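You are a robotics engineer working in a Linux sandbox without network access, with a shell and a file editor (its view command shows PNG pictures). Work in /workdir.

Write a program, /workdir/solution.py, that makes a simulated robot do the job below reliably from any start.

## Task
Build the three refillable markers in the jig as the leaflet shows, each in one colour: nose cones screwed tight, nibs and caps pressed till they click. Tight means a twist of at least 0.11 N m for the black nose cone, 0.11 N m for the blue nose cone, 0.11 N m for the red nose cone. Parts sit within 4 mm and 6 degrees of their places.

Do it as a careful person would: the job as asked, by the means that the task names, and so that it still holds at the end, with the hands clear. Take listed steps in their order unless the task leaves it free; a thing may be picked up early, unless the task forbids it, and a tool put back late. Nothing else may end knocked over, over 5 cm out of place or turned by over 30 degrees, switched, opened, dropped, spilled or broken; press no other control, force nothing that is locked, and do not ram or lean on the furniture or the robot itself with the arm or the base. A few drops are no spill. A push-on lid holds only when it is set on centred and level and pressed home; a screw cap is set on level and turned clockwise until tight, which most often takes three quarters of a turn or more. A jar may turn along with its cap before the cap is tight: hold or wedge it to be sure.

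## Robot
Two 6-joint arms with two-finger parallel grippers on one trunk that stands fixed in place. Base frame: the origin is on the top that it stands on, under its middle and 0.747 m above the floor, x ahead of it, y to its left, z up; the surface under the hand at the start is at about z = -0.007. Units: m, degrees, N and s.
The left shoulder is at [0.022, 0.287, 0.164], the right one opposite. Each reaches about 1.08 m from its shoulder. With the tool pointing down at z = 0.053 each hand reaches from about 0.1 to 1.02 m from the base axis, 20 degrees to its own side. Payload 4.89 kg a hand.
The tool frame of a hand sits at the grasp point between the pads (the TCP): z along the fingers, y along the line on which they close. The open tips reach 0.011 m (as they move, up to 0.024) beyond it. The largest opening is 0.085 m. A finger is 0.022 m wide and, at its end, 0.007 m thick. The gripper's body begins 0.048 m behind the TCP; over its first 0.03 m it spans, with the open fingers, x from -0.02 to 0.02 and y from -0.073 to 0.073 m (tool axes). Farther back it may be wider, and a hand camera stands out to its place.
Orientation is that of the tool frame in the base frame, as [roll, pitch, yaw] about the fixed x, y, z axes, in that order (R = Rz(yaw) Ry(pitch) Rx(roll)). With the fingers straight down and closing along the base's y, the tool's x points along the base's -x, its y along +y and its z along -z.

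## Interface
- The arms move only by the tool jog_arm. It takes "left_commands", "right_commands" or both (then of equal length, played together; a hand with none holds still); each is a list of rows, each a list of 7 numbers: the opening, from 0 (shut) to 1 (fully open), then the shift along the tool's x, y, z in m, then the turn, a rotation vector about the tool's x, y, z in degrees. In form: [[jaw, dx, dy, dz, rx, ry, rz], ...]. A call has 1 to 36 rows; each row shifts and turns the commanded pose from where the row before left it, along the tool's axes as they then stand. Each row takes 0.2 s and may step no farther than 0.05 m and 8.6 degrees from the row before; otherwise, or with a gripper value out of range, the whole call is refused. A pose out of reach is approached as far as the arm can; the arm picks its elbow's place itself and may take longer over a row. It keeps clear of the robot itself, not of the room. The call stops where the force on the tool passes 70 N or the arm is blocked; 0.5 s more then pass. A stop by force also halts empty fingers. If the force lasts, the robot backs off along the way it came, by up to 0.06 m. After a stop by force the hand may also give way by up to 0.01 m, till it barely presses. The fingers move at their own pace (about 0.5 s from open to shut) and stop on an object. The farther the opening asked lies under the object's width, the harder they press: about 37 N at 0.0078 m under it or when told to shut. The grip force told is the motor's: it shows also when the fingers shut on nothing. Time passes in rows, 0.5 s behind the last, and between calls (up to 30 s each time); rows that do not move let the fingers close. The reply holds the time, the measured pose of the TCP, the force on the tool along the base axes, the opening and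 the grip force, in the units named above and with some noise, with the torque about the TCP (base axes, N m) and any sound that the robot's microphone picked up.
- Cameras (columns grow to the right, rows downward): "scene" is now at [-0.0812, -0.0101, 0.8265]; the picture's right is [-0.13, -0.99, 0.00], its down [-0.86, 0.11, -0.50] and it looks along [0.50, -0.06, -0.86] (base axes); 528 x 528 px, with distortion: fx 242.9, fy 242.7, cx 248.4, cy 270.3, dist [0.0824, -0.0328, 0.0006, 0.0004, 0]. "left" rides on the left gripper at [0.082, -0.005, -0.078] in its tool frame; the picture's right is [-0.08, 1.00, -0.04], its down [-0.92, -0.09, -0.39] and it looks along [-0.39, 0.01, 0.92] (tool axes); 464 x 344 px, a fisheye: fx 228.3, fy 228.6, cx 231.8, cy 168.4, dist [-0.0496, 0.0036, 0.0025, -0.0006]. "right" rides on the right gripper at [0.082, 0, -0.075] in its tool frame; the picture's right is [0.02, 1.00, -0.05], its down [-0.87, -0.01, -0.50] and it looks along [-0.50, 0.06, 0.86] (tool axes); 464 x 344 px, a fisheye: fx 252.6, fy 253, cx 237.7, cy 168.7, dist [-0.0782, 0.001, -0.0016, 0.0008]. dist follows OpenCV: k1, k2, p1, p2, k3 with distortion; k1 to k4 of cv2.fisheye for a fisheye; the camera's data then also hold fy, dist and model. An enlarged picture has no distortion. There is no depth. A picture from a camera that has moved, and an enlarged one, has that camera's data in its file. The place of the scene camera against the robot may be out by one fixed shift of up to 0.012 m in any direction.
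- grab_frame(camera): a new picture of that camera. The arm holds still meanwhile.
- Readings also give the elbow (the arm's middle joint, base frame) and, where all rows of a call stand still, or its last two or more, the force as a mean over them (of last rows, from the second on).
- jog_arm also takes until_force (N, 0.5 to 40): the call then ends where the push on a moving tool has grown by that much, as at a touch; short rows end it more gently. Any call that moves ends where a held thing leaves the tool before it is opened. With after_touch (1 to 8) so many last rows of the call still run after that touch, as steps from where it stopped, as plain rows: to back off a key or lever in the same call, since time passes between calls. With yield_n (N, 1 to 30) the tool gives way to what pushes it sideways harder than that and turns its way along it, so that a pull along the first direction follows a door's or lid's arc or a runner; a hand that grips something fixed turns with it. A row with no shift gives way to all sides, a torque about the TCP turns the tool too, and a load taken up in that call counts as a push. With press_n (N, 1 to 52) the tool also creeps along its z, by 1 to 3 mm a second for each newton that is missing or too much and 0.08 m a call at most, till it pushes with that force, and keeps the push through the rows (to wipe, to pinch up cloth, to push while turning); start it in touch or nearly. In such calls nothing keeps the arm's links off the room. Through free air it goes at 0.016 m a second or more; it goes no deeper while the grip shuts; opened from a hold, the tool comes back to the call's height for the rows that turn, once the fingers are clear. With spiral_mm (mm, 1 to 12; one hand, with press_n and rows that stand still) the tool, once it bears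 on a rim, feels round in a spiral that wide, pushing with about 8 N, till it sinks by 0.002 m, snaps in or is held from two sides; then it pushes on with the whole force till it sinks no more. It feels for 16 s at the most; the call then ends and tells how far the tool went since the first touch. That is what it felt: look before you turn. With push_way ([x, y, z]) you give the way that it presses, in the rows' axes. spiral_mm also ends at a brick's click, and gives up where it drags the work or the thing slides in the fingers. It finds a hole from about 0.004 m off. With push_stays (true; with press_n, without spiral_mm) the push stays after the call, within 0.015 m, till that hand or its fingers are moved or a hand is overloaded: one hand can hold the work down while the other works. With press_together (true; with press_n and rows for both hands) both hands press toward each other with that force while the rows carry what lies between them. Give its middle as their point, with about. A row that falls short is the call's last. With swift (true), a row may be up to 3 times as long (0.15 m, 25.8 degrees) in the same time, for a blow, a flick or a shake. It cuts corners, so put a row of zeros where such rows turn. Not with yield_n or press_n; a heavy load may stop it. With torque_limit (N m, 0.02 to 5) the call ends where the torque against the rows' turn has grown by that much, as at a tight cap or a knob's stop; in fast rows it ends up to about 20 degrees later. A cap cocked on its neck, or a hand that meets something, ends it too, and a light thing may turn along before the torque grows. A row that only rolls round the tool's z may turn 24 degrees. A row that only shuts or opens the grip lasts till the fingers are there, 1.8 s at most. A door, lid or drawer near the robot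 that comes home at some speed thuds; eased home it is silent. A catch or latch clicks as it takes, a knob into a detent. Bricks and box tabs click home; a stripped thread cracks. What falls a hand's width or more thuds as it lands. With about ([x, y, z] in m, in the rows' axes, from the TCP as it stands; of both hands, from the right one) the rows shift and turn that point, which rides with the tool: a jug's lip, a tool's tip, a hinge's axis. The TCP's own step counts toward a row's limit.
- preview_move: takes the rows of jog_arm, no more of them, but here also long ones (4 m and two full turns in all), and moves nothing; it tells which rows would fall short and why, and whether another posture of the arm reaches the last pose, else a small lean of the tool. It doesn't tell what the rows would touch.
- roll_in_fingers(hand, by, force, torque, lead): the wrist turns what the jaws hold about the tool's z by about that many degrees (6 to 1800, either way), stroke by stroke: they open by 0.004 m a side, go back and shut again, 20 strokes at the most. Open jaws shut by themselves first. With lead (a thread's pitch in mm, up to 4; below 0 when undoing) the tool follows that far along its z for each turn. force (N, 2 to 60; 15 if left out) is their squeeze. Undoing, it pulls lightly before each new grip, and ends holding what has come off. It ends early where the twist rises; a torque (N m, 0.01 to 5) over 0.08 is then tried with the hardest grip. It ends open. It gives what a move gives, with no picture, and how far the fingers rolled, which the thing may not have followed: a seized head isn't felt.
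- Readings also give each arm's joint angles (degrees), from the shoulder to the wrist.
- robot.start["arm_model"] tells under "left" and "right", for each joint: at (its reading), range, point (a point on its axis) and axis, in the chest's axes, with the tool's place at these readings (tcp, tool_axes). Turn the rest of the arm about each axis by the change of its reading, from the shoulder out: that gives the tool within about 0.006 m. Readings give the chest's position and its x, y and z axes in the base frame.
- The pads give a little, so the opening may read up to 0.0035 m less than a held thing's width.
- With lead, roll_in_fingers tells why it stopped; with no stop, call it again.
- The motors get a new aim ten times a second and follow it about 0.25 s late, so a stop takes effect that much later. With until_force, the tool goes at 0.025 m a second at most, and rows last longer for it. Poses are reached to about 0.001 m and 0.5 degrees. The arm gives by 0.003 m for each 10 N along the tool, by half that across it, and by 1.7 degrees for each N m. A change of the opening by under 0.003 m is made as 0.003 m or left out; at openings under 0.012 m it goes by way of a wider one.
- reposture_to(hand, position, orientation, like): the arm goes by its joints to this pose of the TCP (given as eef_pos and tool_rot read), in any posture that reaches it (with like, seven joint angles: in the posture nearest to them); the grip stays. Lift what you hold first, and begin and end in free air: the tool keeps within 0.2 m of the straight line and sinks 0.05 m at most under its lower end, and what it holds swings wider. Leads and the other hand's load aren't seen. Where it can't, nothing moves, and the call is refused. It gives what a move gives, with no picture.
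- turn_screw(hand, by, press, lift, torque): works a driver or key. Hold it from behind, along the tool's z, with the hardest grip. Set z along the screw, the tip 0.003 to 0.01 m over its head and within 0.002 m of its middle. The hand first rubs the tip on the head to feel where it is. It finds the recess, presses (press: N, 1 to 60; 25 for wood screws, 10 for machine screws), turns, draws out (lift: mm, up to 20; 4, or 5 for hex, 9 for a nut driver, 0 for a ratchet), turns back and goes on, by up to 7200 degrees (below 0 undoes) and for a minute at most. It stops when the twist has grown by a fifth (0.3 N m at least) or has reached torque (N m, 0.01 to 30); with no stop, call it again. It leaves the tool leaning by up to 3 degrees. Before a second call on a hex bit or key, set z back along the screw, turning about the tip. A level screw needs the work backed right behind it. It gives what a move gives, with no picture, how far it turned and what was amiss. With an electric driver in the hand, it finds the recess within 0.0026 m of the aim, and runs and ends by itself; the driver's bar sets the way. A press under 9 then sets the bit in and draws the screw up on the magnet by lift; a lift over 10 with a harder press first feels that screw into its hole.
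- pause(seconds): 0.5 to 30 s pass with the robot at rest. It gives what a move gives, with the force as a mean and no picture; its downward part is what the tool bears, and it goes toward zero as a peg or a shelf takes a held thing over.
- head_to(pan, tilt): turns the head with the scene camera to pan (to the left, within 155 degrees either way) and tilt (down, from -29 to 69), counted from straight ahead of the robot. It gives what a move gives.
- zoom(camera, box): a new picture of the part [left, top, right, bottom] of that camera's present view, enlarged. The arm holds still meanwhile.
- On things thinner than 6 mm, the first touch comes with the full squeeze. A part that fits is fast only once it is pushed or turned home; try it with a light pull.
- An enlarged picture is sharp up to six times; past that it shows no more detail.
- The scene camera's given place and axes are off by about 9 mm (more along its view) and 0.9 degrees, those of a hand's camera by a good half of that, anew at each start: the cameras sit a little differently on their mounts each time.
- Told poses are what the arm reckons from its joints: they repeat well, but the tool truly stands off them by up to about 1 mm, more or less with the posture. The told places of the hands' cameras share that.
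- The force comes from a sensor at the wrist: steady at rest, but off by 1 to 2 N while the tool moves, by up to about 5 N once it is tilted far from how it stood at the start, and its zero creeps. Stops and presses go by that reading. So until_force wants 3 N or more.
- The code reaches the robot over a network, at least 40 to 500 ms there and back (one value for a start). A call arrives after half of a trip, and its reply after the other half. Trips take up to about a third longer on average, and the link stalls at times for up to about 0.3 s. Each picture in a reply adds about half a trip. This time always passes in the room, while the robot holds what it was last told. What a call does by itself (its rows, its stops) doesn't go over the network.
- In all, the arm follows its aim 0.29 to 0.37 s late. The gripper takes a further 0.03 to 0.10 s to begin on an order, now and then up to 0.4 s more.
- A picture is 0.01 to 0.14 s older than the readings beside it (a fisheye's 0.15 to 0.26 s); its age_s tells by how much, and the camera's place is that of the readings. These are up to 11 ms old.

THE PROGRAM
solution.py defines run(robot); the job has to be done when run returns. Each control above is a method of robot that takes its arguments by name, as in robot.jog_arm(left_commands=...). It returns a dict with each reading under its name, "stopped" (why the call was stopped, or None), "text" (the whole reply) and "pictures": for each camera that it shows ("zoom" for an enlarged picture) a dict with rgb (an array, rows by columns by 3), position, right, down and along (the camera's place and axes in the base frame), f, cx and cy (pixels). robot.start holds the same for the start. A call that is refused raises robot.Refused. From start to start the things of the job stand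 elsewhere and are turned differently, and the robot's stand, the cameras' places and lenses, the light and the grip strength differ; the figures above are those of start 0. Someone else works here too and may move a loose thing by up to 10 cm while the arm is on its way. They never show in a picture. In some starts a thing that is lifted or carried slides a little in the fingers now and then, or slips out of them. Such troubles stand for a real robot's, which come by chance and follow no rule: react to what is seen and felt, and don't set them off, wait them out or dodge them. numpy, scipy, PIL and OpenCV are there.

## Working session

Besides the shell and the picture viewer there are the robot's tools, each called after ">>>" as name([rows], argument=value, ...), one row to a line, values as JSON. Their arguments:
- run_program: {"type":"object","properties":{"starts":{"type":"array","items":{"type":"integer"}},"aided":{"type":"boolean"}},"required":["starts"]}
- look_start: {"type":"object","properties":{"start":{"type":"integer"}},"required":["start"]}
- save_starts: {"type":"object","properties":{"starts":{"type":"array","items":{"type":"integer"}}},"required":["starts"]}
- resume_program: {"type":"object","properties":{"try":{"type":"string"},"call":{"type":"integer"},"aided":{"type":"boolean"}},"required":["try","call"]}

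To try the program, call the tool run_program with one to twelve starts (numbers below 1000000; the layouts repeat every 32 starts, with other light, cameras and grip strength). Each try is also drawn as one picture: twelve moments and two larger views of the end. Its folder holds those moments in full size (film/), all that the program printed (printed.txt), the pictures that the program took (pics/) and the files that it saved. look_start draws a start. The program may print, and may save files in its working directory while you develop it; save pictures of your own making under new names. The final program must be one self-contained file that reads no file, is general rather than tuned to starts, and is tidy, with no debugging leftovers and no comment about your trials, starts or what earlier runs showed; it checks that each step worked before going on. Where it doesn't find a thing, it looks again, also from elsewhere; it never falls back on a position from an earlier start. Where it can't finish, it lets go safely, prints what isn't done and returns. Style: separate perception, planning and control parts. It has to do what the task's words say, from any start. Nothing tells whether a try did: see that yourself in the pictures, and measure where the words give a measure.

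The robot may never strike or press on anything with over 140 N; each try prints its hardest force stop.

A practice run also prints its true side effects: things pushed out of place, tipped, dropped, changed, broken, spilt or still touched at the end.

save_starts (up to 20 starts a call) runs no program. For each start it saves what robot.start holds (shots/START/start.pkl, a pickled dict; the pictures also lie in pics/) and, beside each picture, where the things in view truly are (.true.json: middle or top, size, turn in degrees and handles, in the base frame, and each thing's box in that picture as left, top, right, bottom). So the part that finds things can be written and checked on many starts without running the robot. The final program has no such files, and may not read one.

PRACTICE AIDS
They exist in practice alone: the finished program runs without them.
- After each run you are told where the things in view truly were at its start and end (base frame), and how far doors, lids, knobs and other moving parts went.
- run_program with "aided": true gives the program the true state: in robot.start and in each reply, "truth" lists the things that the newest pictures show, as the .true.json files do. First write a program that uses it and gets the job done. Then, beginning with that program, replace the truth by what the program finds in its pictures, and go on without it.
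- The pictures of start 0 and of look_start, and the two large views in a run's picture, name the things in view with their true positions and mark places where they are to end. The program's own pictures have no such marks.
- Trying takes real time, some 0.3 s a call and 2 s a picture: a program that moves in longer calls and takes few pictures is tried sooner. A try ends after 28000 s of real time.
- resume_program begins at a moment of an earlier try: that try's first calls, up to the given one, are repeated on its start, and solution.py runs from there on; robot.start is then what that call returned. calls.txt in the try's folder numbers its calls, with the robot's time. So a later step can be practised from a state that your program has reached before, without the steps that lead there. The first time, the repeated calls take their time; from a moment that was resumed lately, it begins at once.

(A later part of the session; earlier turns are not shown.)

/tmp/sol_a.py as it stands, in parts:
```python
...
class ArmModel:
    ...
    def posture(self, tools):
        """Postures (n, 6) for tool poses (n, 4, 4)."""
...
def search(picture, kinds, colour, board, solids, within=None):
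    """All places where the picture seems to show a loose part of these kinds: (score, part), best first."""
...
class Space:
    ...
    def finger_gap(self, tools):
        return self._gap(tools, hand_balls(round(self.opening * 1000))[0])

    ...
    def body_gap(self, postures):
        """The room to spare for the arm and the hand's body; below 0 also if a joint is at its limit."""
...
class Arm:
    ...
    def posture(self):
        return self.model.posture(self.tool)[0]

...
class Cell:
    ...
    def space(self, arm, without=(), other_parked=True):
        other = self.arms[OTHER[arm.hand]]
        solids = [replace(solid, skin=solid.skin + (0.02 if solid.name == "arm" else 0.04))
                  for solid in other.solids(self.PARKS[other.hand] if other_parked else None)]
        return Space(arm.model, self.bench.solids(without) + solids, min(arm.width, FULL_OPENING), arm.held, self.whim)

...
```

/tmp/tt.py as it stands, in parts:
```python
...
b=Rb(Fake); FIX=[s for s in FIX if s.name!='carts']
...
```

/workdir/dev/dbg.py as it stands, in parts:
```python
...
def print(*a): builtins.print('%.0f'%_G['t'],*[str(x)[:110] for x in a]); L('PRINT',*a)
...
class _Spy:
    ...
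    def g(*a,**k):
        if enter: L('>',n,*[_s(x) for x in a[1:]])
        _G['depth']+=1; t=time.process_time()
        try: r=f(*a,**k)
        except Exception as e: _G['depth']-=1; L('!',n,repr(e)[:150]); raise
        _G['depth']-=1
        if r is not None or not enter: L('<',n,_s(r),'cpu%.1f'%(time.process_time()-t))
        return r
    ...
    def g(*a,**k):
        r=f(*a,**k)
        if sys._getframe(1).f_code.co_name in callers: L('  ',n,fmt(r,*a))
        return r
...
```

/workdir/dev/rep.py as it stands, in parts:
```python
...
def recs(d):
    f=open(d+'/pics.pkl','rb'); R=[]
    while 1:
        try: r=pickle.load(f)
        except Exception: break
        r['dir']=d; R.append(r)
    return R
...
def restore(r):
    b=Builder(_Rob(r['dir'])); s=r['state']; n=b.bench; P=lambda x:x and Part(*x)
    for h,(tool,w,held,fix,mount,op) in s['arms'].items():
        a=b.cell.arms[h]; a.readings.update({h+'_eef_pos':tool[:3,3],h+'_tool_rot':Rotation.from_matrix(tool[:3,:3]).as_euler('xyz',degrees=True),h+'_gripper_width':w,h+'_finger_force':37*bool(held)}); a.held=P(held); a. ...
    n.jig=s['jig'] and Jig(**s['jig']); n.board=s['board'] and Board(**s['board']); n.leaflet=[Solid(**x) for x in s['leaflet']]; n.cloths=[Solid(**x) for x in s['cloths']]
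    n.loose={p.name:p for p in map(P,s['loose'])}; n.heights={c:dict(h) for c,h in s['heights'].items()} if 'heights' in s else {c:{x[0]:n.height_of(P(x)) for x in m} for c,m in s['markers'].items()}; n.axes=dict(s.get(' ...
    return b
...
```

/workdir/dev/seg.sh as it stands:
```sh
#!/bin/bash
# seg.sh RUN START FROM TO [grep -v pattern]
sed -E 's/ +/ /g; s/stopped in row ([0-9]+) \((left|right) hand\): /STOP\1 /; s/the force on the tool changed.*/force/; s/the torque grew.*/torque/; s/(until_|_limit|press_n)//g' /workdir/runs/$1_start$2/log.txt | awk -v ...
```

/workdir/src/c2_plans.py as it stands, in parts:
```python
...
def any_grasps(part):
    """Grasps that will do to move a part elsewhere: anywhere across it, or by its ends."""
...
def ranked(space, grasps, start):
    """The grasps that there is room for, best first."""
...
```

View /workdir/v/a.png

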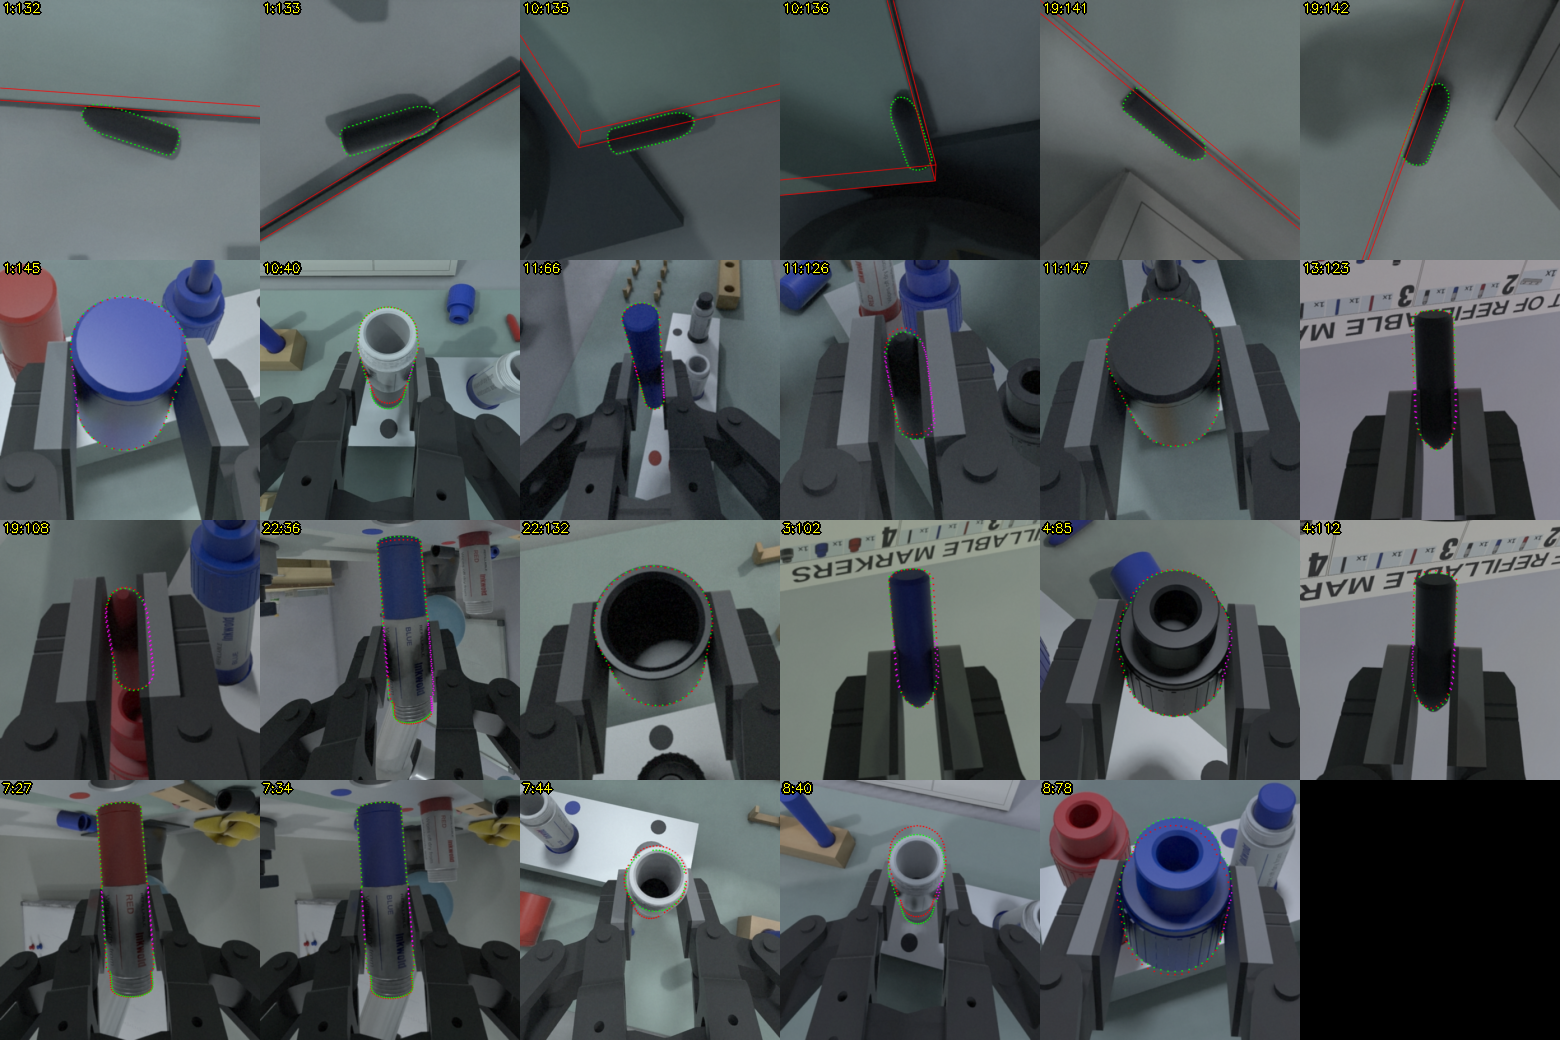

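```bash
cd /workdir && sed -i 's|s/the force on the tool changed\[^h\]\*h\[^h\]\*h\[^h\]\*h\[^s\]\*s line/force/|s/the force on the tool changed.*/force/|' dev/seg.sh && grep -n PRINT runs/031_start{3,11,22}/log.txt | cut -c1-90; export W=175; dev/seg.sh 031 3 155 180 ' pic |< see|> see|jog . 2 \[' | tail -16; echo; dev/seg.sh 031 11 195 225 ' pic |< see|> see|jog . 2 \[' | head -20; echo ...; dev/seg.sh 031 11 240 256 ' pic |< see|> see|jog . 2 \['
```

```text
runs/031_start3/log.txt:271: 378.6 #153  PRINT red cartridge: it did not go in
runs/031_start3/log.txt:872:1233.8 #541  PRINT blue nib: it did not go in
runs/031_start3/log.txt:1255:1707.5 #759  PRINT All three markers are built.
runs/031_start11/log.txt:330: 411.4 #186  PRINT blue cartridge: it did not go in
runs/031_start11/log.txt:476: 580.1 #266  PRINT red cone: the red cone is no longer where 
runs/031_start11/log.txt:1270:1688.2 #765  PRINT black cap: the black cap does not sit wel
runs/031_start11/log.txt:1331:1758.8 #798  PRINT All three markers are built.
runs/031_start22/log.txt:1071:1352.0 #653  PRINT black cap: stopped in row 4 (right hand):
runs/031_start22/log.txt:1129:1426.4 #682  PRINT black cap: it did not go in
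runs/031_start22/log.txt:1259:1579.8 #752  PRINT All three markers are built.
 #164 jog l 5 [.4106 .1674 .1591] 50.6 F [-.1 .1 -.5] M -.01 w .0156 26.3
 #164 > insert left
 #165 jog l 9 [.3984 -.0123 .2328] 48.3 F [.8 .7 -.1] M -.01 w .0156 25.9
 #166 fit_outlines .60 n44 [-.4 1.7 -.1] <blue barrel [ .3632 -.0165 .0624] ax[. . 1.] err[.2 .5 .4] tilt0>
 #167 fit_held [.9752 <blue cartridge [ .3989 -.0119 .1809] ax[-.01 . 1. ] err[-.1 .1 -.1] tilt0>] was err[ .2 -.3 .2] tilt0
 #168 jog l 5 [.3635 -.0171 .2296] 50.5 F [.8 .0 -.2] M -.01 w .0156 25.7
 #170 jog l 9 {force: 4} [.3632 -.0171 .2121] 50.5 F [.3 -.1 .8] M .01 w .0156 26.4 STOP9 force
 #171 jog l 36 {force: 16} [.3634 -.0167 .1702] 50.5 F [-.3 .2 -.4] M .0 w .0156 25.8 STOP25 force
 #171 > let_go left .02575
 #173 jog l 4 [.3629 -.0167 .2075] 50.7 F [.3 .1 -.4] M -.01 w .0264 .0
 #173 < let_go <blue cartridge [ .3634 -.0163 .1183] ax[. . 1.] err[-35.6 -4.3 -62.7] tilt0>
 #173 < insert False
 #173 > press <blue cartridge [ .3636 -.0182 .1183] ax[. . 1.] err[-35.4 -6.2 -62.7] tilt0>
 #174 jog l 4 [.3638 -.0179 .2105] 44.8 F [.4 .1 -.1] M -.01 w .0 19.4
 #178 jog l 36 {force: 22} [.3639 -.0188 .1486] 45.4 F [.7 .0 1.6] M .01 w .0 18.9 STOP36 force
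 #179 jog l 16 {force: 38} [.3652 -.0201 .148] 45.3 F [-3.1 .2 37.3] M .03 w .0 15.8

 #196 jog l 12 {force: 4} [.3994 .1071 .1045] 9.8 F [-.2 -.4 .9] M .0 w .0272 .1
 #197 < reach <G c0.1 m6.0 w15 >
 #197 > lift left <G c0.1 m6.0 w15 > <black cartridge [.3992 .1065 .0541] ax[-.01 . 1. ] err[ .2 .5 -.9] tilt0>
 #199 jog l 5 [.398 .1064 .1497] 10.2 F [-.4 .5 -1.0] M -.01 w .0152 33.7
 #199 > insert left
 #200 jog l 7 [.3803 -.0114 .219] 8.7 F [-.2 .4 -.7] M -.01 w .0152 33.9
 #201 fit_outlines .51 n44 [.8 .3 .1] <black barrel [.3511 .0061 .0549] ax[. . 1.] err[ .1 .1 -.1] tilt0>
 #202 fit_held [.9661 <black cartridge [ .3803 -.0113 .1684] ax[ .01 -. 1. ] err[ .3 -.3 -.6] tilt1>] was err[ .3 -.6 -.6] tilt1
 #203 jog l 4 [.3508 .0064 .2166] 9.9 F [-.5 .2 -.5] M .0 w .0152 34.2
 #205 jog l 9 {force: 4} [.351 .006 .1986] 9.4 F [-.9 -.3 .3] M .0 w .0152 33.6 STOP9 force
 #206 jog l 36 {force: 16} [.3517 .0051 .1982] 9.4 F [-.7 .2 -.2] M .01 w .0152 34.0 STOP6 force
 #206 > let_go left .0251
 #208 jog l 4 [.3509 .0059 .2355] 9.4 F [-.3 .3 -1.0] M .01 w .0256 .1
 #208 < let_go <black cartridge [.3522 .0052 .1476] ax[-. -. 1.] err[-27.8 16.2 -21.4] tilt1>
 #208 < insert False
 #208 > press <black cartridge [.3503 .0058 .1476] ax[. . 1.] err[-29.7 16.8 -21.4] tilt1>
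 #209 jog l 4 [.3508 .006 .2372] 15.1 F [.2 .3 -.8] M .0 w .0 27.4
 #213 jog l 36 {force: 22} [.351 .0048 .1381] 15.1 F [-.1 .2 2.6] M .01 w .0 28.0 STOP36 force
 #215 jog l 16 {force: 38} [.352 .0041 .1375] 15.0 F [-1.2 .1 36.0] M .0 w .0 24.2
 #220 jog l 9 [.3206 .0214 .1695] .8 F [.3 -.7 -.3] M .09 w .0852 .1
...
 #240 jog l 5 [.3494 -.0859 .175] -10.7 F [-1.8 -2.3 -.7] M -.28 w .0148 33.1
 #242 jog l 9 {force: 4} [.3491 -.0858 .1582] -10.7 F [-1.3 -.8 1.3] M -.18 w .0148 32.8 STOP9 force
 #243 jog l 36 {force: 16} [.3489 -.0868 .1263] -10.6 F [-1.5 -1.9 10.6] M -.22 w .0148 33.5
 #243 > let_go left .0251
 #245 jog l 8 [.3487 -.0858 .1962] -10.9 F [-1.8 -2.1 -.8] M -.28 w .0248 .0
 #245 < let_go <blue cartridge [ .3457 -.0701 .1175] ax[ . -.01 1. ] err[ 33.7 40.9 -49.5] tilt179>
 #245 < insert False
 #245 > press <blue cartridge [ .3456 -.0695 .1175] ax[. . 1.] err[ 33.6 41.5 -49.5] tilt179>
 #246 jog l 21 [.3468 -.0696 .2079] 44.7 F [.6 -.2 .2] M .01 w .0 28.0
 #248 jog l 36 {force: 22} [.3466 -.0708 .1376] 45.3 F [-.8 .5 19.4] M .01 w .0 24.0
 #251 jog l 15 {force: 38} [.3466 -.0711 .1376] 45.3 F [-2.6 1.6 33.4] M -.01 w .0 24.0
 #256 jog l 8 [.312 -.0767 .169] 56.9 F [.2 -.7 -1.4] M .11 w .0852 .1
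```

```bash
cd /workdir && export OMP_NUM_THREADS=1 && cat > /tmp/t14.py <<'E'
exec(open('/workdir/dev/rep.py').read())
for s in (1,10,19):
    R=recs('/workdir/runs/031_start%d'%s); r=[r for r in R if r['tag']=='add' and r['state']['job']==('nib','black')][-1]; b=restore(r); part=b.bench.loose['black nib']
    for h,a in b.cell.arms.items():
        sp=b.cell.space(a,[part.name]); G=any_grasps(part)
        fg=np.array([replace(sp,opening=g.opening).finger_gap(g.tool)[0] for g in G]); ok=[g for g,f in zip(G,fg) if f>-0.0005]
        bg=[replace(sp,opening=g.opening).body_gap(a.model.posture(g.tool))[0] for g in ok]
        print(s,h,len(G),'best finger gap',fg.max().round(4),'ok',len(ok),'body',np.sort(bg)[-3:],'ranked',len(ranked(sp,G,a.posture)))
E
python3 /tmp/t14.py
```

```text
1 left 246 best finger gap -0.0011 ok 0 body [] ranked 0
1 right 246 best finger gap -0.0011 ok 0 body [] ranked 0
10 left 246 best finger gap 0.0046 ok 124 body [-0.0269 -0.0269 -0.0269] ranked 0
10 right 246 best finger gap 0.0046 ok 246 body [-1. -1. -1.] ranked 0
19 left 246 best finger gap -0.0004 ok 2 body [-0.0162 -0.0137] ranked 0
19 right 246 best finger gap -0.0004 ok 2 body [-0.0162 -0.0137] ranked 0
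```

```bash
cd /workdir && export W=200; dev/seg.sh 031 3 138 147 ' pic |< see|> see|jog . 2 \[' ; echo; dev/seg.sh 031 11 170 186 ' pic |< see|> see|jog . 2 \['; echo; dev/seg.sh 031 22 651 663 ' pic |jog'; python3 - <<'E'
import re,glob
# spirals
for d in sorted(glob.glob('runs/03[01]_*')):
    job=''
    for l in open(d+'/log.txt'):
        m=re.search(r'> add (\w+)',l)
        if m: job=m[1]
        if 'spiral_mm' in l: print(d[5:],l.split()[1],job,re.search(r'touch: (\[.*?\])',l)[1] if 'touch:' in l else '',l.split('hand): ')[-1][:40].strip(),end=' | ')
E
```

```text
 #138 jog l 5 [.415 .2943 .1593] 150.6 F [.4 -.3 -.2] M -.01 w .0152 25.6
 #138 > insert left
 #139 jog l 22 [.3566 -.0632 .231] 145.1 F [.6 -.2 .6] M .01 w .0152 25.1
 #140 fit_outlines .58 n43 [ .3 -1.2 -.3] <red barrel [ .3617 -.0981 .0622] ax[. . 1.] err[-.3 -2.1 .2] tilt0>
 #141 fit_held [.924 <red cartridge [ .3562 -.0625 .179 ] ax[-. -.01 1. ] err[ .2 .5 -. ] tilt0>] was err[.6 .5 .1] tilt0
 #142 jog l 5 [.3621 -.0978 .2296] 147.0 F [.4 .5 .3] M -.01 w .0152 25.1
 #146 jog l 9 {force: 4} [.3632 -.099 .2169] 147.0 F [.0 .4 1.3] M .03 w .0152 25.9 STOP7 force
 #147 jog l 5 {: 10 spiral_mm: 4} [.3626 -.0981 .2159] 146.7 F [-.6 -.3 7.5] M .01 w .0152 24.8 the left tool went since the first touch: [.0001 .0013 -.0005]

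 #170 jog l 19 [.3579 -.037 .2173] 112.7 F [.2 .4 .2] M .0 w .0148 33.3
 #171 fit_outlines .58 n44 [-1.3 -1.8 -.5] <blue barrel [ .3443 -.0713 .0543] ax[. . 1.] err[-1.7 -1.3 -.7] tilt0>
 #172 fit_held [.9633 <blue cartridge [ .358 -.0369 .167 ] ax[-. -. 1.] err[-. 1.1 -. ] tilt0>] was err[.1 1.1 . ] tilt0
 #173 jog l 5 [.3452 -.071 .2162] 116.0 F [-.2 1.1 -.2] M -.02 w .0148 34.2
 #177 jog l 9 {force: 4} [.3449 -.072 .2029] 116.1 F [-.9 -.4 1.2] M -.01 w .0148 33.5 STOP8 force
 #178 jog l 5 {: 10 spiral_mm: 4} [.3457 -.0711 .2019] 116.0 F [-.9 .3 8.9] M -.01 w .0148 33.7 the left tool went since the first touch: [.0006 .0009 -.0005]
 #179 ! insert Trouble(it did not go in)
 #179 > take_back left <G c0.2 m6.0 w15 >
 #179 > lay_down left [.4065 .2288 .1047] .0271
 #180 jog l 20 [.4056 .2292 .1495] 117.6 F [-.4 -.1 .3] M .01 w .0148 33.8
 #184 jog l 24 {force: 4} [.4068 .2289 .1322] 117.4 F [-.3 .1 .7] M .0 w .0148 33.9 STOP11 force
 #184 > let_go left .0271
 #186 jog l 4 [.4062 .229 .1689] 117.5 F [.0 .7 -1.3] M -.03 w .0276 .1
 #186 < let_go <blue cartridge [.4065 .2289 .0819] ax[ . -. 1.] err[ 48.5 266.9 -85.1] tilt0>
 #186 ! add Trouble(it did not go in)
 #186 PRINT blue cartridge: it did not go in
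 #186 > add cartridge black
 #186 > inspect <black cartridge [.3989 .1066 .0548] ax[ . -. 1.] err[-.1 .6 -.2] tilt0>

 #652 > lay_down right [ .2397 -.1667 .0368] .03905
 #653 ! lay_down Trouble(STOP4 the held thing left the tool; the commanded pose is now the measured one)
 #653 > take_back right <G c2.9 m6.0 w27 MOVE>
 #653 ! add Trouble(STOP4 the held thing left the tool; the commanded pose is now the measured one)
 #653 PRINT black cap: STOP4 the held thing left the tool; the commanded pose is now the measured one
 #653 > add cap black
 #653 > look_over [ .2128 -.2368 .006 ]
 #656 < look_over [pic126 pic127]
 #656 > inspect <black cap [ .2112 -.2483 .0195] ax[-.03 1. -. ] err[-.8 .7 -.5] tilt90>
 #658 locate [.7448 <black cap [ .2112 -.2492 .0196] ax[ .03 -1. -. ] err[-.8 -.2 -.4] tilt90>]
 #660 locate [.764 <black cap [ .2118 -.2494 .0196] ax[ .03 -1. . ] err[-.2 -.4 -.4] tilt90>]
 #660 locate [.4204 <black cone [ .2129 -.2503 .0204] ax[ .17 -.99 . ] err[-117.1 -314.3 -99.6] tilt0>]
 #660 < inspect [<black cap [ .2118 -.2494 .0196] ax[-.03 1. -. ] err[-.2 -.4 -.4] tilt90> [pic128 pic129]]
 #660 > reach right <G c1.5 m6.0 w27 > <black cap [ .2118 -.2494 .0196] ax[-.03 1. -. ] err[-.2 -.4 -.4] tilt90> [pic128 pic129]
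 #661 > confirm right <black cap [ .2118 -.2494 .0196] ax[-.03 1. -. ] err[-.2 -.4 -.4] tilt90> [pic128 pic129]
 #662 fit_outlines .74 n168 [-.6 .7 . ] <black cap [ .2113 -.2486 .0197] ax[-.03 1. -. ] err[-.7 .4 -.3] tilt90>
 #662 fit_outlines .80 n56 [-. . .] <black cap [ .2112 -.2486 .0197] ax[-.03 1. -. ] err[-.8 .4 -.3] tilt90>
 #662 < confirm [-.0011 .0002 -.0005]
030_start0 #127 barrel [-0.0018, -0.0003, -0.0211] it sank and bears again, or is held from | 030_start0 #614 barrel [0.0004, -0.0008, -0.0306] it sank and bears again, or is held from | 030_start2 #88 barrel [-0.001, 0.0013, 0.0002] it sank and bears again, or is held from | 030_start2 #165 barrel [-0.0013, 0.0021, -0.0035] 418.6 #165        jog r 5 {'press_n': 1 | 030_start27 #147 barrel [0.0023, -0.0012, -0.0315] it sank and bears again, or is held from | 030_start5 #494 nib [-0.0013, -0.0006, -0.0123] it sank and bears again, or is held from | 031_start10 #115 barrel [-0.002, 0.0005, -0.033] it sank and bears again, or is held from | 031_start11 #117 barrel [0.0016, 0.0004, 0.0002] it sank and bears again, or is held from | 031_start11 #178 cartridge [0.0006, 0.0009, -0.0005] 395.9 #178        jog l 5 {'press_n': 1 | 031_start13 #119 barrel [-0.0023, 0.0027, -0.0001] 321.4 #119        jog l 5 {'press_n': 1 | 031_start13 #728 nib [-0.0007, 0.0028, -0.0066] it sank and bears again, or is held from | 031_start19 #91 barrel [-0.0028, 0.0008, -0.0004] 232.0 #91        jog r 5 {'press_n': 10 | 031_start22 #417 cone [0.0018, 0.0015, -0.0052] 865.6 #417        jog r 5 {'press_n': 1 | 031_start22 #674 cap [0.0006, 0.0005, 0.0] 1407.7 #674        jog r 5 {'press_n': 1 | 031_start3 #119 barrel [-0.0007, -0.0003, -0.0003] 296.5 #119        jog l 5 {'press_n': 1 | 031_start3 #147 cartridge [0.0001, 0.0013, -0.0005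] 361.9 #147        jog l 5 {'press_n': 1 | 031_start3 #534 nib [0.0011, -0.0007, -0.0006] 1214.3 #534        jog r 5 {'press_n': 1 | 031_start4 #115 barrel [0.0002, 0.0003, -0.0292] it sank and bears again, or is held from | 031_start6 #225 cartridge [-0.0007, -0.0034, -0.0052] it sank and bears again, or is held from | 031_start7 #61 barrel [-0.0009, -0.0012, -0.0303] it sank and bears again, or is held from | 031_start7 #89 barrel [-0.0002, -0.0014, -0.0307] it sank and bears again, or is held from | 031_start7 #137 barrel [-0.0023, -0.0013, -0.0325] it sank and bears again, or is held from | 031_start8 #110 barrel [-0.0015, -0.0012, -0.0327] it sank and bears again, or is held from | 
```

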